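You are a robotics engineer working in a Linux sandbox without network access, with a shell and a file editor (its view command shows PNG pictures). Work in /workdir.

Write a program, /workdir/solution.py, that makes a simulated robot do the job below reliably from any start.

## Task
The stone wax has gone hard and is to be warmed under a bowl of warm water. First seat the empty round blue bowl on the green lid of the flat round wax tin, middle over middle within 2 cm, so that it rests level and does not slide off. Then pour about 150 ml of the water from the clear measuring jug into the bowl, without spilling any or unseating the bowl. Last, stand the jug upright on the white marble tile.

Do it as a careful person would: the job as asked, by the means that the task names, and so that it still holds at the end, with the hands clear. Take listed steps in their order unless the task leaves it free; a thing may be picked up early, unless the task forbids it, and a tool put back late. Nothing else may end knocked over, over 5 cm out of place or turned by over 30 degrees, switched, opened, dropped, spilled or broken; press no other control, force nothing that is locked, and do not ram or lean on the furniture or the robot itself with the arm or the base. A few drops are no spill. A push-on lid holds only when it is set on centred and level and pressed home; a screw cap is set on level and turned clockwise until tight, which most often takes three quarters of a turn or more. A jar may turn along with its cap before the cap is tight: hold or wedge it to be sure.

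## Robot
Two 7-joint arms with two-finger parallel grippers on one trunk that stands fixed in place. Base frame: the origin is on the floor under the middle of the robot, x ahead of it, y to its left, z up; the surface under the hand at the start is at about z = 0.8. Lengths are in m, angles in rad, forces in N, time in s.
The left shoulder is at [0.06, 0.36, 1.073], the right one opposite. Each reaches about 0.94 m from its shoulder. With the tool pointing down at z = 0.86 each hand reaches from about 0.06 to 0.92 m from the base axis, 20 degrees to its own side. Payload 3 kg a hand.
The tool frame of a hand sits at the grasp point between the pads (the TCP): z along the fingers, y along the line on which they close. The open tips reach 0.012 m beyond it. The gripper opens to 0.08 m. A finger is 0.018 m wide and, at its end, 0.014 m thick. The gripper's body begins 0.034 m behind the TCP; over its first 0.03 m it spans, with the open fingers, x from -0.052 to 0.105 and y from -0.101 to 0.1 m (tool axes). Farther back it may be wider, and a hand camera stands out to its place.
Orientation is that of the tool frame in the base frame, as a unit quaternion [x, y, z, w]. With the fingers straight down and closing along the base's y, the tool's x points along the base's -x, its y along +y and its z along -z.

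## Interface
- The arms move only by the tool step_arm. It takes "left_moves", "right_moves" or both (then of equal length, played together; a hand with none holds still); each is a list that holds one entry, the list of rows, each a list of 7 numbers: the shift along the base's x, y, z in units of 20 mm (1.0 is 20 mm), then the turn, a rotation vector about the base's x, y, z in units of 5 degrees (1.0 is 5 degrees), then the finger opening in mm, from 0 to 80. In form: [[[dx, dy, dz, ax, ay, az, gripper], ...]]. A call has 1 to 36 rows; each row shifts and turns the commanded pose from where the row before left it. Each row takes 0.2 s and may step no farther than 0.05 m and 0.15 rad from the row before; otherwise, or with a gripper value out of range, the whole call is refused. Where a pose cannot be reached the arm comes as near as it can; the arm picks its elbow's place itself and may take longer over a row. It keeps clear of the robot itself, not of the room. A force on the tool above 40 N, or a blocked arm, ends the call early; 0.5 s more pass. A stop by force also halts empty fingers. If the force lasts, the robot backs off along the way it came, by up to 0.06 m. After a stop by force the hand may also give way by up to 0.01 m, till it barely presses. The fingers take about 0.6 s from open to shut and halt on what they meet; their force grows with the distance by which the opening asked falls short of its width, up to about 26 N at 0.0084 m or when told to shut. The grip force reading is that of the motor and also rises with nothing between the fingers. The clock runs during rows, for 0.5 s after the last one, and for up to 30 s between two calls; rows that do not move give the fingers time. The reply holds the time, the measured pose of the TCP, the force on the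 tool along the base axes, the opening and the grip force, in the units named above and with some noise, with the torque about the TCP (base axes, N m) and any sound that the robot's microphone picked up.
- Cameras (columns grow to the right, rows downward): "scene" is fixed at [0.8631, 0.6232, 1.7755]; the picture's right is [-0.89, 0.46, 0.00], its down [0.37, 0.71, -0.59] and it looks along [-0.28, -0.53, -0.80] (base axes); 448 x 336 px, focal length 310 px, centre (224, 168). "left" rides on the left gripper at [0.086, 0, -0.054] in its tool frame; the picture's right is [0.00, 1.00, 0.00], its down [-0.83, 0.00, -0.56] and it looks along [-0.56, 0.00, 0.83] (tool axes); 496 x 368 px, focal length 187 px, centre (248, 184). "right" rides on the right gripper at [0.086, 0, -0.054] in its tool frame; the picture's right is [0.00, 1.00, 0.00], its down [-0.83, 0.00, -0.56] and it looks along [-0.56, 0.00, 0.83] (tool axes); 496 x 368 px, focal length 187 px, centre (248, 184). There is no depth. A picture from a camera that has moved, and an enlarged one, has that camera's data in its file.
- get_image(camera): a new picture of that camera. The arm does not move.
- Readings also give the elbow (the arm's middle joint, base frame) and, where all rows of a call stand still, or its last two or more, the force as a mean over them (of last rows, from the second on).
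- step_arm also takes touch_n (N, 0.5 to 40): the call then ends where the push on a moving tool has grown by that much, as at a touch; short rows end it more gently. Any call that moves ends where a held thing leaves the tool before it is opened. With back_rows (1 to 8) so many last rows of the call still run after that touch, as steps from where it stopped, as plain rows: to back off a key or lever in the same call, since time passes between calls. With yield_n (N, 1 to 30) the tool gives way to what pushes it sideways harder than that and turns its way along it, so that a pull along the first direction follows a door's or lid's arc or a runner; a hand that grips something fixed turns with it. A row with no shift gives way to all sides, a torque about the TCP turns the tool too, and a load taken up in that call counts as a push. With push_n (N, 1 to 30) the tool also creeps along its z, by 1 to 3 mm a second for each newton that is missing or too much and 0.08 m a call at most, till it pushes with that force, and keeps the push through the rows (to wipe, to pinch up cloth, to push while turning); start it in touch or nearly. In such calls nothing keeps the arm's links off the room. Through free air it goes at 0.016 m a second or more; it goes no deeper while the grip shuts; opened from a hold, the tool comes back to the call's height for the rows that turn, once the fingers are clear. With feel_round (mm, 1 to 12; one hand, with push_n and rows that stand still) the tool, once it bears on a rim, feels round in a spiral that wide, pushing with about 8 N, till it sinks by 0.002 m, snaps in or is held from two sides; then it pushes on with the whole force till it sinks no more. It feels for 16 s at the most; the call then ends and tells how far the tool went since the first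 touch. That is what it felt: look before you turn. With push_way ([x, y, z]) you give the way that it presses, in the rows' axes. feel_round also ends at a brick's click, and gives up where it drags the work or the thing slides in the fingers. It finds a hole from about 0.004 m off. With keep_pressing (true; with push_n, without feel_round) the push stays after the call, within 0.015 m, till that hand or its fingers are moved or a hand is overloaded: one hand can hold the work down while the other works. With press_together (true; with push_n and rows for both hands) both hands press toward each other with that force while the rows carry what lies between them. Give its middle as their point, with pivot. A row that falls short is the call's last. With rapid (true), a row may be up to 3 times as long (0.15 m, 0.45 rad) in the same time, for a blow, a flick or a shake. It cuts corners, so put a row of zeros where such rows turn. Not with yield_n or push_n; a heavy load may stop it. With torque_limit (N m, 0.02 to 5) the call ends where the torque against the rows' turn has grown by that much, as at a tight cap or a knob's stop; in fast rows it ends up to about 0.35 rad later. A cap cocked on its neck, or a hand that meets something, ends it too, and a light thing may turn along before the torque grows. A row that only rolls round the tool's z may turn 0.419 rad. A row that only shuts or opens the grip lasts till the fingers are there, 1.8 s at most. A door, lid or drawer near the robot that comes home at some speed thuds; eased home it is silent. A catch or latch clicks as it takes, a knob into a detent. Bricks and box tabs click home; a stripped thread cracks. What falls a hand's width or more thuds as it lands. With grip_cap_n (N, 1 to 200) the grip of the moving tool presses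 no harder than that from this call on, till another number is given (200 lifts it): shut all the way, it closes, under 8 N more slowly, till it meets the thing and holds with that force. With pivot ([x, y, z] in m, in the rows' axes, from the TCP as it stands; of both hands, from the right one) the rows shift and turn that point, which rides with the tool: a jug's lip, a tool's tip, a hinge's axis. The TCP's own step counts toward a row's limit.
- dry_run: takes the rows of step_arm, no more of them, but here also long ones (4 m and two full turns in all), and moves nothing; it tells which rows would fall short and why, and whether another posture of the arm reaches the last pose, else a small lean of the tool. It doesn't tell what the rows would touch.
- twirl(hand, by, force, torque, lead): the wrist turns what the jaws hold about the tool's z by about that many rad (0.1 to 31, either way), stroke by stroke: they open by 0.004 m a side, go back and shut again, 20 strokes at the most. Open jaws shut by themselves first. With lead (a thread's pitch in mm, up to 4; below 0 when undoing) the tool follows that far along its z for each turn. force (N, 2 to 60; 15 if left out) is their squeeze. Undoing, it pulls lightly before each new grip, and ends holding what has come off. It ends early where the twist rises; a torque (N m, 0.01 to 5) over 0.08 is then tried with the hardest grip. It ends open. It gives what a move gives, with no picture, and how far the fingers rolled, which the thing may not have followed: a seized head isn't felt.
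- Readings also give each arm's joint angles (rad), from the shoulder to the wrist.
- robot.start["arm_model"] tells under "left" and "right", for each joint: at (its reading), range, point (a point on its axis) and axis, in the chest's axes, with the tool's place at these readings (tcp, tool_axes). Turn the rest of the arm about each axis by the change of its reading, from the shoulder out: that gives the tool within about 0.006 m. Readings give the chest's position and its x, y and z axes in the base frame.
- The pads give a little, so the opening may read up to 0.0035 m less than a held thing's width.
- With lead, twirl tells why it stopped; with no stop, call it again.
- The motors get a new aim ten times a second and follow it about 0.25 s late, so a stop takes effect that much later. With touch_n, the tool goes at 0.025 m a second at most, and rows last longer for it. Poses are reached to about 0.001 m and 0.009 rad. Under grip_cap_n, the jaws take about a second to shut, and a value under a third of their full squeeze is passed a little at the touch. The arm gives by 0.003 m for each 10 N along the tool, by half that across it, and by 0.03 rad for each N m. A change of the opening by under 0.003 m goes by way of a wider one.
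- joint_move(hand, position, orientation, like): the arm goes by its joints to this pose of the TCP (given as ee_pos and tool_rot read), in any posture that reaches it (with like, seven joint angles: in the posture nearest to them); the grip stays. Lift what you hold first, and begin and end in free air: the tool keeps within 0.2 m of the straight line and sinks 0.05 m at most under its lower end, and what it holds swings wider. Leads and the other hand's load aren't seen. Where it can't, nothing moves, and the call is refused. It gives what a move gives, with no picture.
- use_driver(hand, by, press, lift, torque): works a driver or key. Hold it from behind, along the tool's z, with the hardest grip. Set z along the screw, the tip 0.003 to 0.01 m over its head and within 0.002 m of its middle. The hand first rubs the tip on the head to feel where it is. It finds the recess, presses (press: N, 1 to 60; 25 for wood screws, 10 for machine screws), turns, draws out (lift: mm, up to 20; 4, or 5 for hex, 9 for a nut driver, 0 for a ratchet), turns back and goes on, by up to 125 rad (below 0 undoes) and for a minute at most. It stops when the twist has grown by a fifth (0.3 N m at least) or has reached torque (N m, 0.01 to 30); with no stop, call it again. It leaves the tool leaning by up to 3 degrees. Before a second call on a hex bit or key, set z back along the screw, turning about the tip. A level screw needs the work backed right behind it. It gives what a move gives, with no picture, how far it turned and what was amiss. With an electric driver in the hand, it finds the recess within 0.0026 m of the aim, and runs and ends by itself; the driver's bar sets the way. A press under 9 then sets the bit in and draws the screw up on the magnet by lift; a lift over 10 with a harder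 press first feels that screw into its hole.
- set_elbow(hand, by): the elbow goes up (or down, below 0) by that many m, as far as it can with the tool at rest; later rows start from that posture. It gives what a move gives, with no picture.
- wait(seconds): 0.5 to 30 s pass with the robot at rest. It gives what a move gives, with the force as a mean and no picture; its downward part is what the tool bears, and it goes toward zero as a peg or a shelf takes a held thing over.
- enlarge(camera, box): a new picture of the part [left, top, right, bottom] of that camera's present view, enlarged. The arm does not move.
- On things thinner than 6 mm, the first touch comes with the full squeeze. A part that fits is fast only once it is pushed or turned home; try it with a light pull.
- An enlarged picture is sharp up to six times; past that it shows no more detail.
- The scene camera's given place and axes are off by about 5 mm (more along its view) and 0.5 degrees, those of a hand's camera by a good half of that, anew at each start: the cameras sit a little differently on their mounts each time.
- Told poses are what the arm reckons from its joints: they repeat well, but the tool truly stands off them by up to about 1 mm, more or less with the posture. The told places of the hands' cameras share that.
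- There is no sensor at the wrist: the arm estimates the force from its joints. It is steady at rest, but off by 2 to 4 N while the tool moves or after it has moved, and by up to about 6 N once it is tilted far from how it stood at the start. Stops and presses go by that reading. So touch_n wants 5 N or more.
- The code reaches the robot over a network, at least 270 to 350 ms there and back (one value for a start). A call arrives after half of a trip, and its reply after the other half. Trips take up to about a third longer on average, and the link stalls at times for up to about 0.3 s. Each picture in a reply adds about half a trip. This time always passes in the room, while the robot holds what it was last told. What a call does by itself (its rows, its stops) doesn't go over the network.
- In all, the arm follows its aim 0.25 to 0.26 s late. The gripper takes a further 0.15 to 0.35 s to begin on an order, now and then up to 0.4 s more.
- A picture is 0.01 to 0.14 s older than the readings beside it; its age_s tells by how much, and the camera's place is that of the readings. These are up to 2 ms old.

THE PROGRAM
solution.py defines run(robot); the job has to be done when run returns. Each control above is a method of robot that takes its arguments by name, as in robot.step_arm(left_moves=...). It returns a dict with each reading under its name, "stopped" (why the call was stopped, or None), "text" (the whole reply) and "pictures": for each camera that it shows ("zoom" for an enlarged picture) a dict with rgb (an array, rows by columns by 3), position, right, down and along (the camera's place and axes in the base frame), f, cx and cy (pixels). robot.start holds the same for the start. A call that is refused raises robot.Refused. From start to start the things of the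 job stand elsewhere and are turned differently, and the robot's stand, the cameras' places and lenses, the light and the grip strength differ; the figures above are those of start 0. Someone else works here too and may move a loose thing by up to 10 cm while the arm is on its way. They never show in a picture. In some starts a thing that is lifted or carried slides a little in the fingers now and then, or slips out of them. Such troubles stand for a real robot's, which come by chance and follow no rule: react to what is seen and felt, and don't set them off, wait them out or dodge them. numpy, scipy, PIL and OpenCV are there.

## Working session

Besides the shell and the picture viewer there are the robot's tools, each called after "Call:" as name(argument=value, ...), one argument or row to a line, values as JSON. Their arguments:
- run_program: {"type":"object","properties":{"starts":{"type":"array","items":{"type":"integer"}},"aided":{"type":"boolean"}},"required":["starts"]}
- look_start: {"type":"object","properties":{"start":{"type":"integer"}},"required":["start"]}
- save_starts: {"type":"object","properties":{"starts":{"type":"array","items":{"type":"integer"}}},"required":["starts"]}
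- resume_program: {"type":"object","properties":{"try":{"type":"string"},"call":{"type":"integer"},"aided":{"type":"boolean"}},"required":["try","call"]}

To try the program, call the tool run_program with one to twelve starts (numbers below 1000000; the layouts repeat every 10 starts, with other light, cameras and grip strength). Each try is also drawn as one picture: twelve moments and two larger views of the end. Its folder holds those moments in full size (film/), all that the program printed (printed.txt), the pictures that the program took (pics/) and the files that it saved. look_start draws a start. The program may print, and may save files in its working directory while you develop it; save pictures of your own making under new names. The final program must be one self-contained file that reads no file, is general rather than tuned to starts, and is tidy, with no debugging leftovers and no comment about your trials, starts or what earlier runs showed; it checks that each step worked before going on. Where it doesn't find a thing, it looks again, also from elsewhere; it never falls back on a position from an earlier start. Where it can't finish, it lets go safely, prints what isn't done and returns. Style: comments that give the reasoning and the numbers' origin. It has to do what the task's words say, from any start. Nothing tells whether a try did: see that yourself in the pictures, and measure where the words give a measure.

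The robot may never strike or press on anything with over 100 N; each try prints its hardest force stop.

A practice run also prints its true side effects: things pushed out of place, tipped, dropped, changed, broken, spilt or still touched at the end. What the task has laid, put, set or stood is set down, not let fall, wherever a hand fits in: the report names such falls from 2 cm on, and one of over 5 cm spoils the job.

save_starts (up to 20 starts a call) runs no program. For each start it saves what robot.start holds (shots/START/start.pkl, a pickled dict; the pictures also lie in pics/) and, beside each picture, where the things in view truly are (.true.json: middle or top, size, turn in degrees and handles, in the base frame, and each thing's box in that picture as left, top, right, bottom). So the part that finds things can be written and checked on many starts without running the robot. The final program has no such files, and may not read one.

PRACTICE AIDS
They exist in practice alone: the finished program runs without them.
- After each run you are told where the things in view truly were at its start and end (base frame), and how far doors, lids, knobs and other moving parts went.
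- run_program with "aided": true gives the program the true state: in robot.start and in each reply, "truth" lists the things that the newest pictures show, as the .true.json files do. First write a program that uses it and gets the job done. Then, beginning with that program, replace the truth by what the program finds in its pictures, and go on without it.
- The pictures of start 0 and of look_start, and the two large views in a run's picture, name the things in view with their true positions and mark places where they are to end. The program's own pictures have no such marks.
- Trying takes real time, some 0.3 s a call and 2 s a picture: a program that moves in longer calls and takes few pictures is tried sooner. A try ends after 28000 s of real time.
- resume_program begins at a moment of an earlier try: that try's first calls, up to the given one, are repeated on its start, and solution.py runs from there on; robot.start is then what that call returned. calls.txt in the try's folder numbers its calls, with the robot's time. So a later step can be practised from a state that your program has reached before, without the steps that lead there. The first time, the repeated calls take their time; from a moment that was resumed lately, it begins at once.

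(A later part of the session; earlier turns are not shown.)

View /workdir/dev/ov0.png

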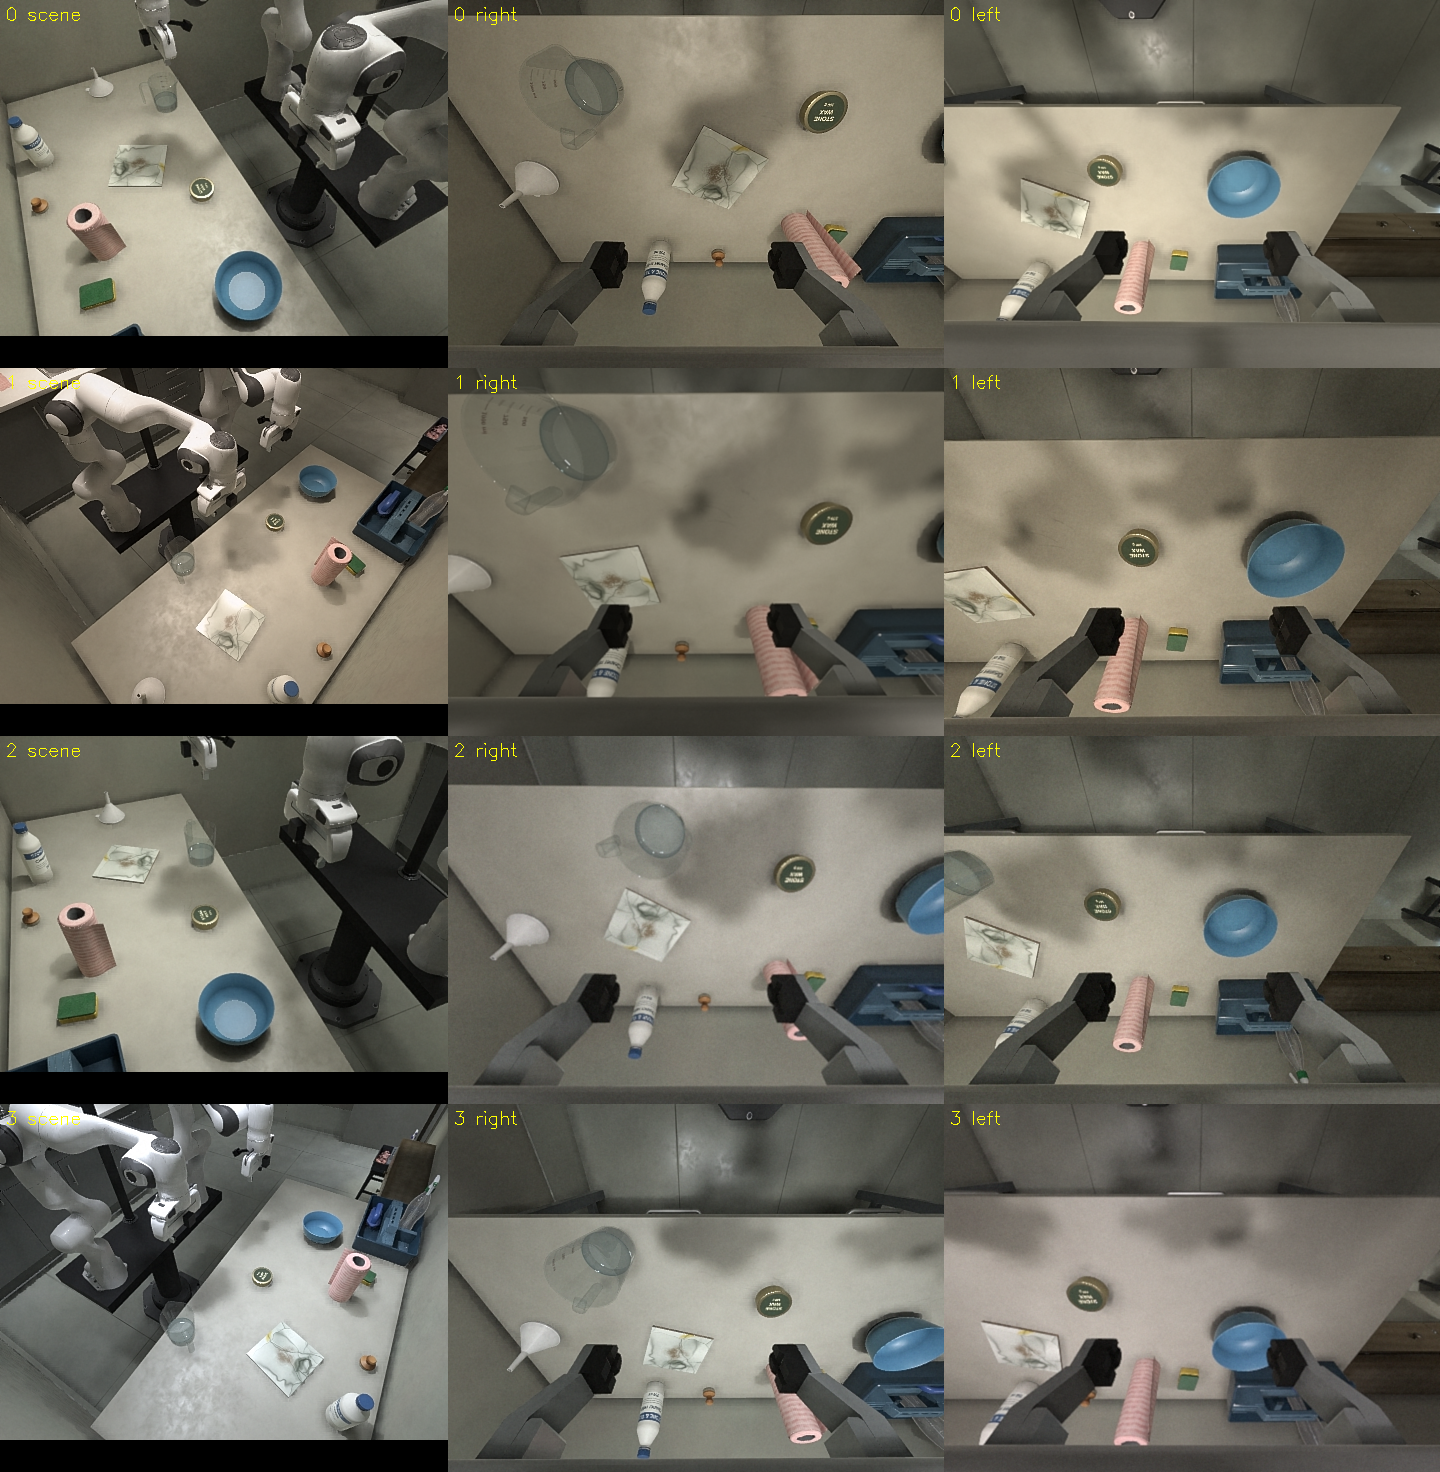

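View /workdir/dev/ov1.png

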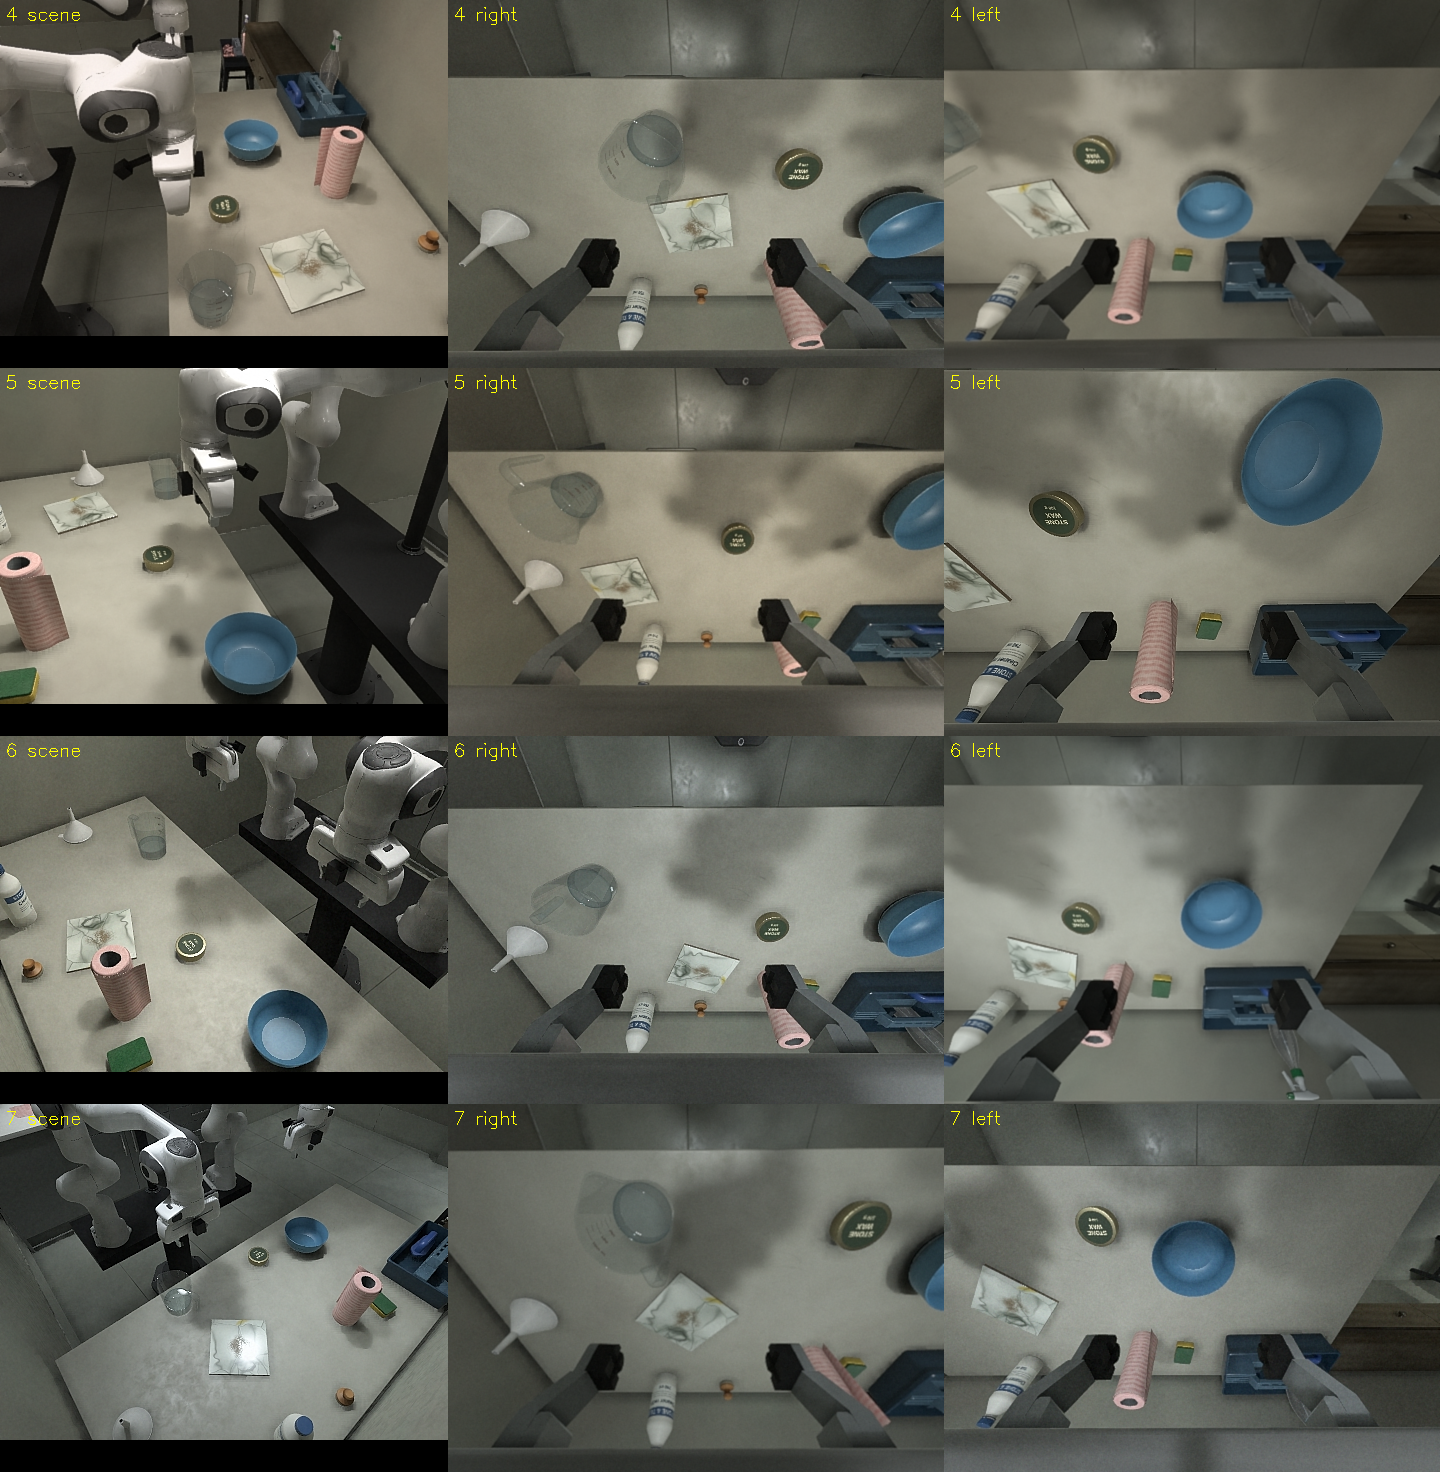

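View /workdir/dev/ov2.png

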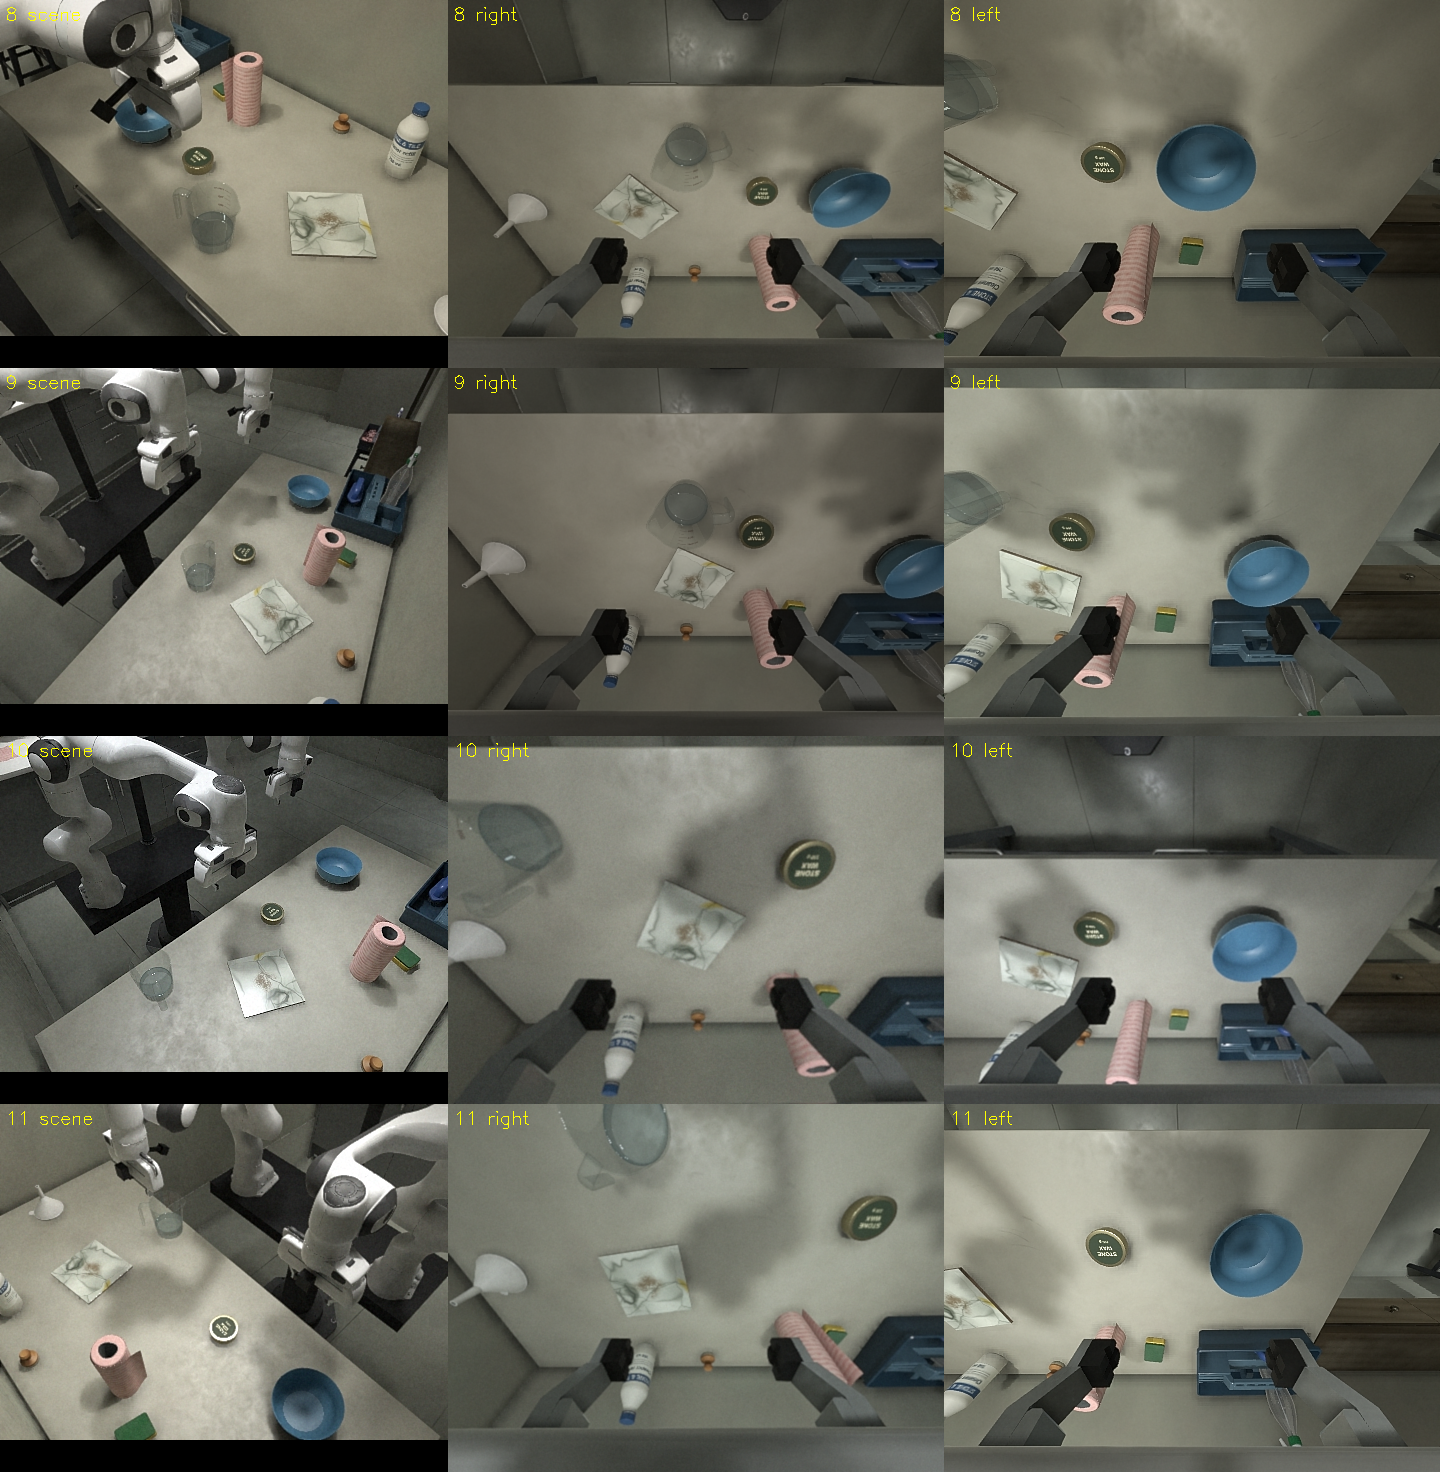

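```bash
cd /workdir; cat > dev/lib0.py <<'E'
import numpy as np, pickle, cv2
from scipy.spatial.transform import Rotation as Rot
class Arm:
    def __init__(s, robot, side):
        s.r=robot; s.side=side; s.take(robot.start); s.grip=80
    def take(s,rep):
        s.rep=rep
        s.p=np.array(rep[s.side+'_ee_pos']); s.R=Rot.from_quat(rep[s.side+'_tool_rot']).as_matrix()
    def rows(s,p,R,step=0.04,ang=0.12,grip=None):
        g=s.grip if grip is None else grip
        d=np.array(p)-s.p; w=Rot.from_matrix(R@s.R.T).as_rotvec()
        n=int(max(1,np.ceil(np.linalg.norm(d)/step),np.ceil(np.linalg.norm(w)/ang)))
        return [list(map(float,np.r_[d/n/0.02,np.degrees(w)/n/5,g]))]*n
    def go(s,p,R=None,step=0.04,ang=0.12,grip=None,**kw):
        R=s.R if R is None else R
        rows=s.rows(p,R,step,ang,grip)
        if grip is not None: s.grip=grip
        while rows:
            rep=s.r.step_arm(**{s.side+'_moves':[rows[:36]]},**kw); rows=rows[36:]
            s.take(rep)
            if rep['stopped']: print('stopped',rep['stopped']); break
        return rep
def tool(z,x):
    z=np.array(z,float); z/=np.linalg.norm(z); x=np.array(x,float); x-=z*(x@z); x/=np.linalg.norm(x)
    return np.c_[x,np.cross(z,x),z]
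def cam_pose(eye,target,up):
    # camera along=(-.56,0,.83) in tool
    a=np.array(target,float)-eye; a/=np.linalg.norm(a)
    u=np.array(up,float); u-=a*(u@a); u/=np.linalg.norm(u)
    C=np.c_[np.cross(-u,a),-u,a]
    Ct=np.c_[[0,1,0],[-.8285,0,-.56],[-.56,0,.8285]]
    R=Rot.from_matrix(C@Ct.T).as_matrix()
    return np.array(eye)-R@np.array([.086,0,-.054]),R
def truth(rep):
    t=rep['truth']
    return {x['name']:x for x in (t['things'] if isinstance(t,dict) else t)}
E
cat dev/lib0.py > solution.py; cat >> solution.py <<'E'
def run(robot):
    T=truth(robot.start); print(T)
    A=Arm(robot,'right'); L=Arm(robot,'left')
    j=np.array(T['measuring jug']['centre'])
    print(robot.get_image(camera='right')['text'])
    shots=[]
    def snap(side,box=None):
        r=robot.get_image(camera=side); shots.append(r['pictures'][side])
        if box:
            r=robot.enlarge(camera=side,box=box); shots.append(r['pictures']['zoom']); print(r['text'], {k:v for k,v in r['pictures']['zoom'].items() if k!='rgb'}, r['pictures']['zoom']['rgb'].shape)
    p,R=cam_pose(np.array([j[0],j[1],1.16]),j,[-1,0,0])
    rep=A.go(p,R); print(rep['text'],rep['pictures'].keys(),p)
    snap('right',[148,90,348,260])
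    for eye in ([j[0]-0.2,j[1],1.08],[j[0]-0.05,j[1]+0.22,1.05],):
        eye=np.array(eye)
        p,R=cam_pose(eye,j,[0,0,-1])
        print(robot.dry_run(right_moves=[A.rows(p,R)[:36]])['text'])
        rep=A.go(p,R); print(p,A.p)
        snap('right',[148,90,348,260])
    pickle.dump(shots,open('shots.pkl','wb'))
E
```

```text
(no output)
```

Call:
run_program(
  starts=[0],
  aided=true,
)

```text
start 0: the program ran to its end; ended at 14 s after 12 calls; force stops 0; side effects: none; picture: runs/002_start0/film.png
truly, at the start (base frame, m): water bowl middle [0.681, 0.431, 0.84], turned 85.0 degrees; wax tin lid middle [0.653, 0.05, 0.825], turned -90.0 degrees; measuring jug middle [0.617, -0.45, 0.872], turned -19.0 degrees; marble floor tile middle [0.821, -0.174, 0.804], turned 153.0 degrees
truly, at the end (base frame, m): water bowl middle [0.681, 0.431, 0.84], turned 85.0 degrees; wax tin lid middle [0.653, 0.05, 0.825], turned -90.0 degrees; measuring jug middle [0.617, -0.45, 0.872], turned -19.0 degrees; marble floor tile middle [0.821, -0.174, 0.804], turned 153.0 degrees; right bench drawer middle [0.689, -0.263, 0.682], slid to 0.0 (shut 0.0, open 0.36); stone wax tin middle [0.653, 0.05, 0.814], turned -90.0 degrees
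truly, parts that move: right bench drawer slides from 0 (shut) to 360 (open) mm: 0 at the start, 0 to 0 on the way, 0 at the end
.081], 'yaw': 85.0, 'tilt': 0, 'foot_top_z': [0.8, 0.881]}, 'wax tin lid': {'name': 'wax tin lid', 'centre': [0.653, 0.05, 0.825], 'size': [0.093, 0.09, 0.012], 'yaw': -90.0, 'tilt': 0, 'foot_top_z': [0.819, 0.831]}, 'measuring jug': {'name': 'measuring jug', 'centre': [0.617, -0.45, 0.872], 'size': [0.173, 0.12, 0.145], 'yaw': -19.0, 'tilt': 0, 'foot_top_z': [0.8, 0.945], 'handles': [[0.693, -0.476, 0.88]]}, 'marble floor tile': {'name': 'marble floor tile', 'centre': [0.821, -0.174, 0.804], 'size': [0.2, 0.2, 0.009], 'yaw': 153.0, 'tilt': 0, 'foot_top_z': [0.8, 0.809]}}
taken
clock: 2.7
left_ee_pos: [0.4714, 0.2993, 1.2169]
left_tool_rot: [0.001, 1.0, 0.001, 0.0]
left_ft_force: [0.7, 0.6, -0.9]
left_ft_torque: [0.0, 0.01, 0.12]
left_width: 0.08
left_gripper_force: 0.1
left_joint angles: [0.051, -0.454, 0.077, 2.155, 0.033, 1.438, 0.115]
left_elbow: [-0.005, 0.3571, 1.393]
right_ee_pos: [0.6581, -0.4498, 1.0673]
right_tool_rot: [-0.002, 0.956, 0.002, -0.293]
right_ft_force: [3.6, 0.9, -2.5]
right_ft_torque: [0.0, 0.59, -0.07]
right_width: 0.08
right_gripper_force: 0.1
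right_joint angles: [-0.086, 0.639, -0.059, 1.119, -0.044, 1.976, -0.154]
right_elbow: [0.3129, -0.3857, 1.2779]
right joints allow a turn about the tool's z of: [2.443, -3.665]
chest position: [-0.0, 0.0005, 1.073]
chest axes: [[1.0, -0.0001, 0.0], [0.0001, 1.0, -0.0003], [0.0, 0.0003, 1.0]] dict_keys([]) [ 0.65801075 -0.45        1.06710157]
2.17 times; it has an f, cx and cy of its own {'position': array([ 0.6171, -0.4508,  1.1611]), 'right': array([-0.003 ,  1.    ,  0.0027]), 'down': array([ 1.   ,  0.003, -0.002]), 'along': array([-0.002 ,  0.0027, -1.    ]), 'f': 405.1, 'cx': 248.0, 'cy': 203.5, 'age_s': 0.028} (368, 496, 3)
every row is in reach
[ 0.51095062 -0.45        1.04146065] [ 0.5128 -0.4501  1.0415]
2.17 times; it has an f, cx and cy of its own {'position': array([ 0.4183, -0.4499,  1.0809]), 'right': array([ 0.0018,  1.    , -0.0018]), 'down': array([ 7.212e-01, -1.000e-04,  6.927e-01]), 'along': array([ 0.6927, -0.0025, -0.7212]), 'f': 405.1, 'cx': 248.0, 'cy': 203.5, 'age_s': 0.032} (368, 496, 3)
every row is in reach
[ 0.58879296 -0.32588901  1.0246551 ] [ 0.5873 -0.3259  1.0243]
2.17 times; it has an f, cx and cy of its own {'position': array([ 0.5652, -0.2301,  1.0502]), 'right': array([ 0.9753,  0.2208, -0.0018]), 'down': array([ 0.1374, -0.6005,  0.7877]), 'along': array([ 0.173 , -0.7685, -0.616 ]), 'f': 405.1, 'cx': 248.0, 'cy': 203.5, 'age_s': 0.05} (368, 496, 3)
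```

```bash
cd /workdir; ls -R runs/002_start0 | head -60; cat runs/002_start0/calls.txt | cut -c1-200; cat > dev/mont.py <<'E'
import sys,cv2,numpy as np
out=sys.argv[1]; cols=int(sys.argv[2]); ims=[cv2.imread(f) for f in sys.argv[3:]]
h=max(i.shape[0] for i in ims); w=max(i.shape[1] for i in ims)
o=[]
for f,i in zip(sys.argv[3:],ims):
    i=cv2.copyMakeBorder(i,0,h-i.shape[0],0,w-i.shape[1],cv2.BORDER_CONSTANT); cv2.putText(i,'/'.join(f.split('/')[-3::2]),(3,14),0,0.45,(0,255,255),1); o.append(i)
while len(o)%cols: o.append(o[0]*0)
cv2.imwrite(out,np.vstack([np.hstack(o[k:k+cols]) for k in range(0,len(o),cols)]))
E
python3 dev/mont.py dev/m.png 2 $(ls runs/002_start0/pics/*.png | tail -6)
```

```text
runs/002_start0:
calls.txt
film
film.png
pics
printed.txt
shots.pkl
solution.py

runs/002_start0/film:
00_0s.png
01_0s.png
02_7s.png
03_7s.png
04_7s.png
05_7s.png
06_13s.png
07_13s.png
08_13s.png
09_13s.png
10_14s.png
11_14s.png

runs/002_start0/pics:
000_left.json
000_left.png
000_right.json
000_right.png
000_scene.json
000_scene.png
001_right.json
001_right.png
003_right.json
003_right.png
004_zoom.json
004_zoom.png
008_right.json
008_right.png
009_zoom.json
009_zoom.png
013_right.json
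013_right.png
014_zoom.json
014_zoom.png
1 0.3 s get_image
2 2.7 s step_arm
3 3.1 s get_image
4 3.7 s enlarge
5 4.2 s dry_run
6 7.4 s step_arm
7 7.8 s get_image
8 8.3 s enlarge
9 8.8 s dry_run
10 12.9 s step_arm
11 13.2 s get_image
12 13.9 s enlarge
```

View /workdir/dev/m.png

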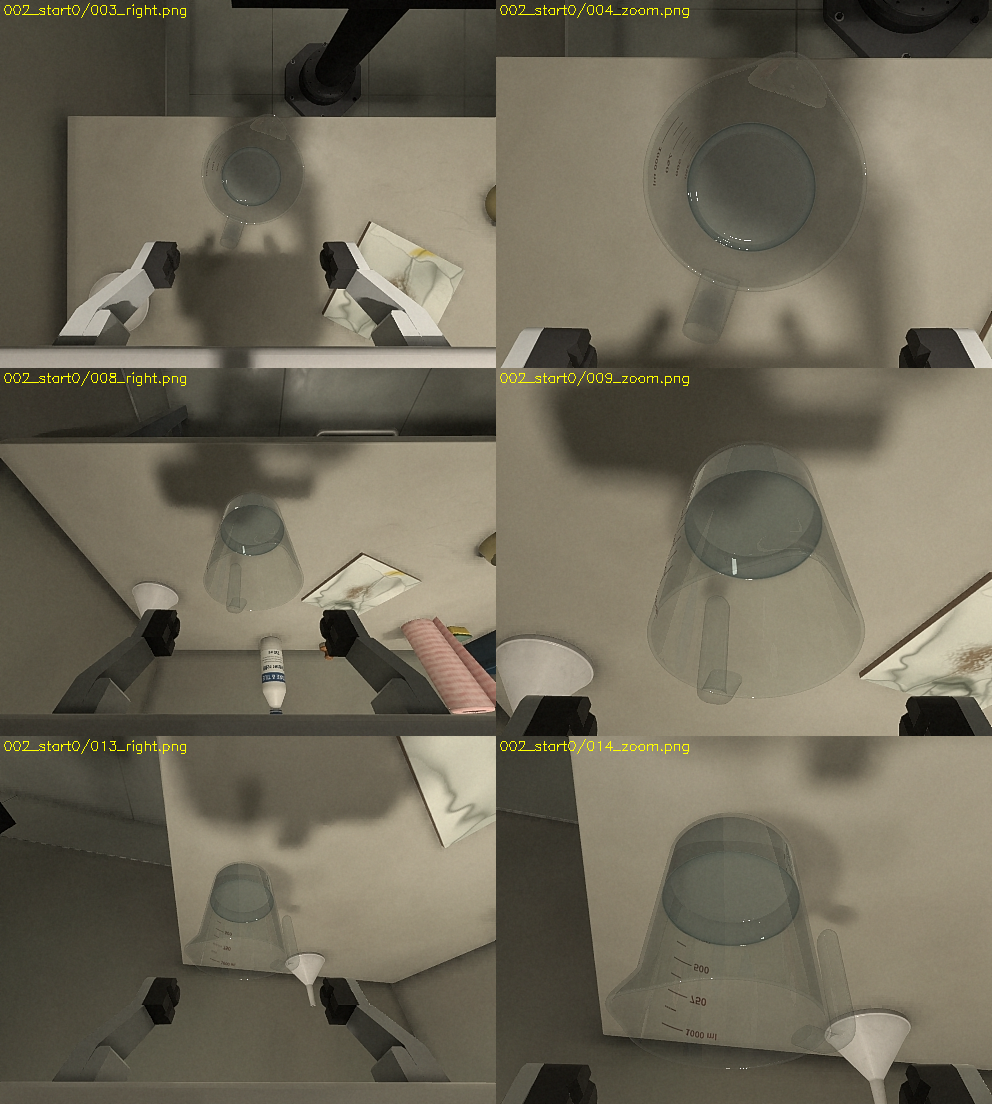

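```bash
cd /workdir; cat dev/lib0.py > solution.py; cat >> solution.py <<'E'
def run(robot):
    T=truth(robot.start)
    A=Arm(robot,'right'); L=Arm(robot,'left')
    j=np.array(T['measuring jug']['centre']); b=np.array(T['water bowl']['centre']); t=np.array(T['wax tin lid']['centre'])
    shots=[]
    def snap(side,tgt,half):
        r=robot.get_image(camera=side); c=r['pictures'][side]
        d=tgt-c['position']; z=d@c['along']; u=c['cx']+c['f']*(d@c['right'])/z; v=c['cy']+c['f']*(d@c['down'])/z; h=half*c['f']/z
        box=[int(max(0,u-h*1.35)),int(max(0,v-h)),int(min(c['rgb'].shape[1],u+h*1.35)),int(min(c['rgb'].shape[0],v+h))]
        r=robot.enlarge(camera=side,box=box); shots.append(r['pictures']['zoom'])
    snap('scene',j,0.1); snap('scene',b,0.1)
    def view(A,eye,tgt,up,half):
        p,R=cam_pose(np.array(eye),tgt,up)
        print(robot.dry_run(**{A.side+'_moves':[A.rows(p,R)[:36]]})['text'])
        rep=A.go(p,R); print(p,A.p)
        snap(A.side,tgt,half)
    view(A,[j[0],j[1],1.2],j+[0,0,0.05],[-1,0,0],0.1)
    view(A,[j[0]-0.24,j[1],1.1],j,[0,0,-1],0.1)
    view(A,[j[0]-0.24,j[1],0.945],j,[0,0,-1],0.1)
    view(A,[j[0]-0.24,j[1],0.87],j,[0,0,-1],0.1)
    view(L,[b[0],b[1],1.15],b,[-1,0,0],0.11)
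    view(L,[b[0]-0.26,b[1],1.05],b,[0,0,-1],0.1)
    view(L,[b[0]-0.32,b[1],0.87],b,[0,0,-1],0.08)
    pickle.dump(shots,open('shots.pkl','wb'))
E
```

```text
(no output)
```

Call:
run_program(
  starts=[9],
  aided=true,
)

```text
start 9: the program ran to its end; ended at 28 s after 32 calls; force stops 0; side effects: none; picture: runs/003_start9/film.png
truly, at the start (base frame, m): water bowl middle [0.79, 0.457, 0.84], turned 165.0 degrees; wax tin lid middle [0.695, 0.0, 0.825], turned -90.0 degrees; measuring jug middle [0.611, -0.17, 0.872], turned 95.0 degrees; marble floor tile middle [0.887, -0.172, 0.804], turned 152.0 degrees
truly, at the end (base frame, m): water bowl middle [0.79, 0.457, 0.84], turned 165.0 degrees; wax tin lid middle [0.695, 0.0, 0.825], turned -90.0 degrees; measuring jug middle [0.611, -0.17, 0.872], turned 95.0 degrees; marble floor tile middle [0.887, -0.172, 0.804], turned 152.0 degrees; stone wax tin middle [0.695, 0.0, 0.814], turned -90.0 degrees
truly, parts that move: right bench drawer slides from 0 (shut) to 360 (open) mm: 0 at the start, 0 to 0 on the way, 0 at the end; green-collared sprayer trigger turns from 0 (shut) to 20 (open) degrees: -0 at the start, -0 to -0 on the way, -0 at the end
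every row is in reach
[ 0.65201075 -0.17        1.10710157] [ 0.6521 -0.1703  1.1065]
every row is in reach
[ 0.46659744 -0.17        1.06574903] [ 0.4662 -0.1694  1.0665]
every row is in reach
[ 0.47181224 -0.17        0.95720217] [ 0.4716 -0.1712  0.957 ]
right hand would fall short: row 3 (row 3: joint 6 at its end (1 is at the shoulder); short by 0.013 m and 0.087 rad; another posture of the arm reaches the last pose)
[ 0.46355346 -0.17        0.91178345] [ 0.4662 -0.17    0.9246]
left hand would fall short: row 6, 7, 8, 9 (row 6: the arm is stretched; short by 0.005 m and 0.0 rad; no clear posture reaches the last pose from here)
[0.83101075 0.457      1.05710157] [0.7392 0.3952 1.0902]
every row is in reach
[0.62803809 0.457      1.02353242] [0.6277 0.4569 1.0244]
every row is in reach
[0.56632083 0.457      0.9021605 ] [0.5657 0.4566 0.9022]
```

```bash
cd /workdir; python3 dev/mont.py dev/m.png 3 $(ls runs/003_start9/pics/*zoom.png)
```

```text
(no output)
```

View /workdir/dev/m.png

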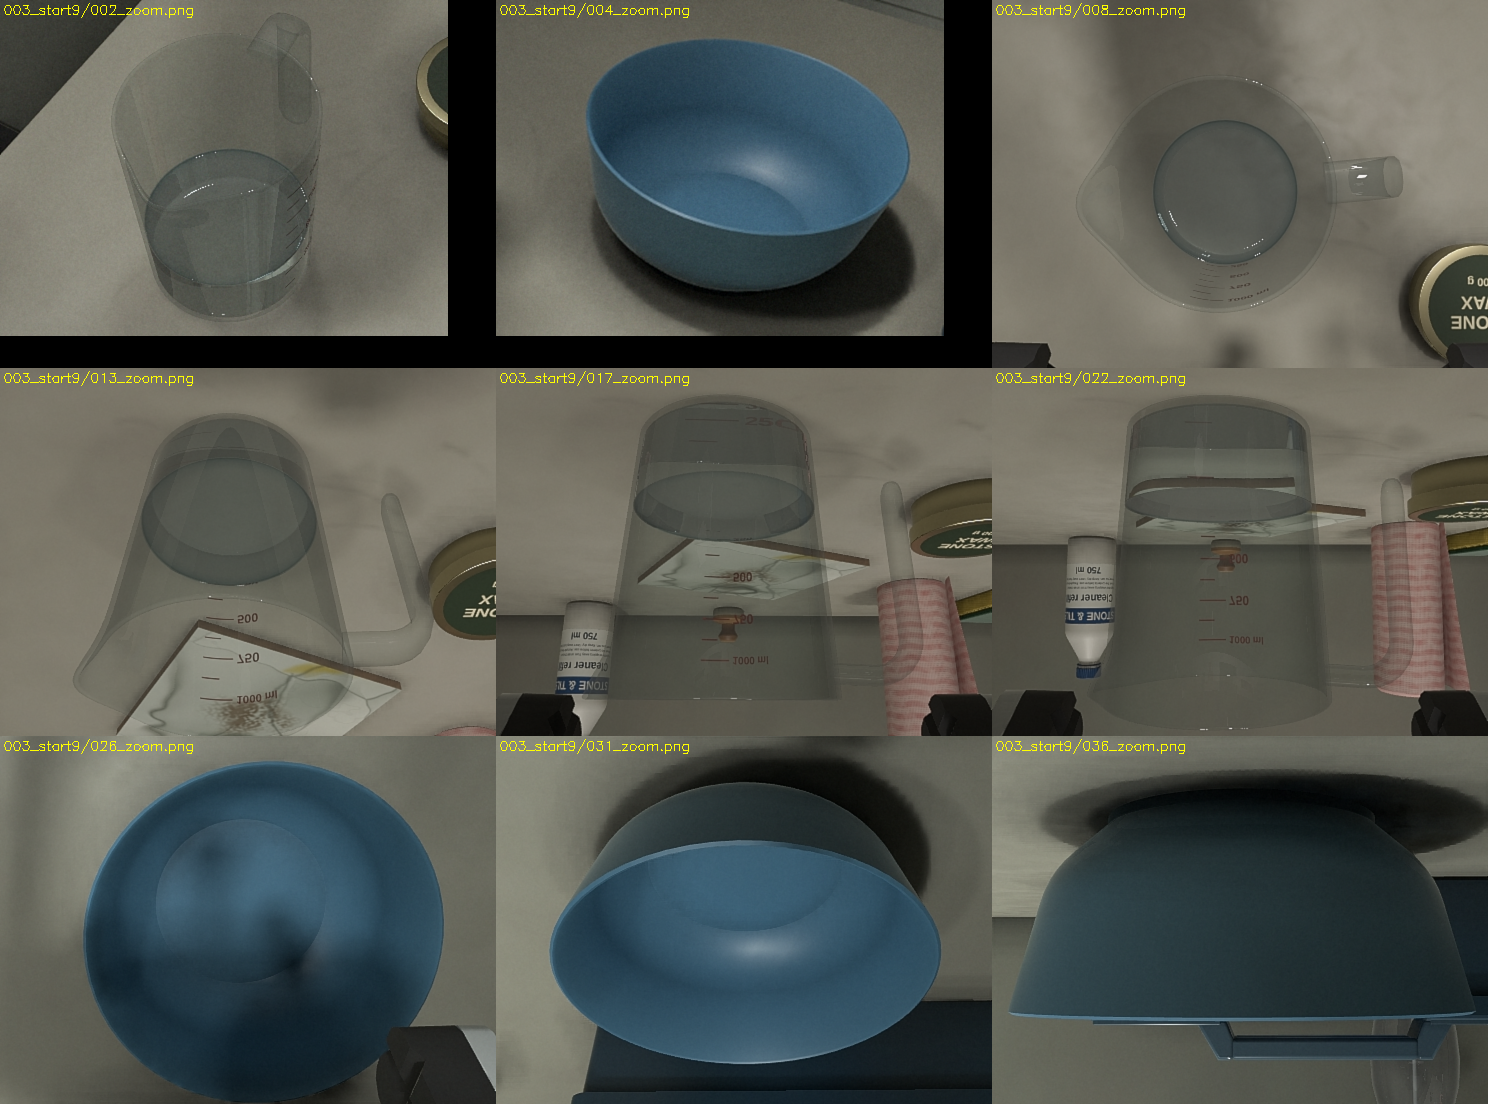

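```bash
cd /workdir; cat > dev/rect.py <<'E'
import pickle,numpy as np,cv2
def proj(c,P):
    d=np.asarray(P)-c['position']; z=d@c['along']
    return np.stack([c['cx']+c['f']*(d@c['right'])/z,c['cy']+c['f']*(d@c['down'])/z],-1)
def rect(c,o,ex,ey,xr,yr,s=4000,grid=0.01,gain=True):
    xs=np.arange(xr[0],xr[1],1/s); ys=np.arange(yr[1],yr[0],-1/s)
    P=np.array(o)+xs[None,:,None]*np.array(ex)+ys[:,None,None]*np.array(ey)
    uv=(proj(c,P)-0.5).astype(np.float32)
    im=cv2.remap(c['rgb'][:,:,::-1].copy(),uv[...,0],uv[...,1],cv2.INTER_CUBIC)
    if gain:
        lo,hi=np.percentile(im[im>0],[2,97]); im=np.clip((im-lo)/(hi-lo)*255,0,255).astype(np.uint8)
    if grid:
        for x in np.arange(np.ceil(xr[0]/grid),xr[1]/grid):
            for y in np.arange(np.ceil(yr[0]/grid),yr[1]/grid):
                cv2.circle(im,(int((x*grid-xr[0])*s),int((yr[1]-y*grid)*s)),2 if x%5==0 and y%5==0 else 1,(0,255,255) if x%5==0 or y%5==0 else (0,0,255),-1)
    return im
if __name__=='__main__':
    S=pickle.load(open('runs/003_start9/shots.pkl','rb'))
    a=np.radians(95); e=np.array([np.cos(a),np.sin(a),0]); n=np.array([-e[1],e[0],0])
    j=[0.611,-0.17,0.8]
    A=rect(S[3],j,e,[0,0,1],(-0.085,0.105),(-0.01,0.16))
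    B=rect(S[4],j,e,[0,0,1],(-0.085,0.105),(-0.01,0.16))
    C=rect(S[2],[0.611,-0.17,0.945],e,n,(-0.085,0.105),(-0.07,0.07))
    D=rect(S[8],[0.79,0.457,0.8],[0,1,0],[0,0,1],(-0.1,0.09),(-0.03,0.11))
    cv2.imwrite('dev/m.png',np.vstack([np.hstack([A,B]),np.hstack([C[:560,:760],D[:560,:760]])[:,:A.shape[1]*2]]))
E
python3 dev/rect.py
```

```text
(no output)
```

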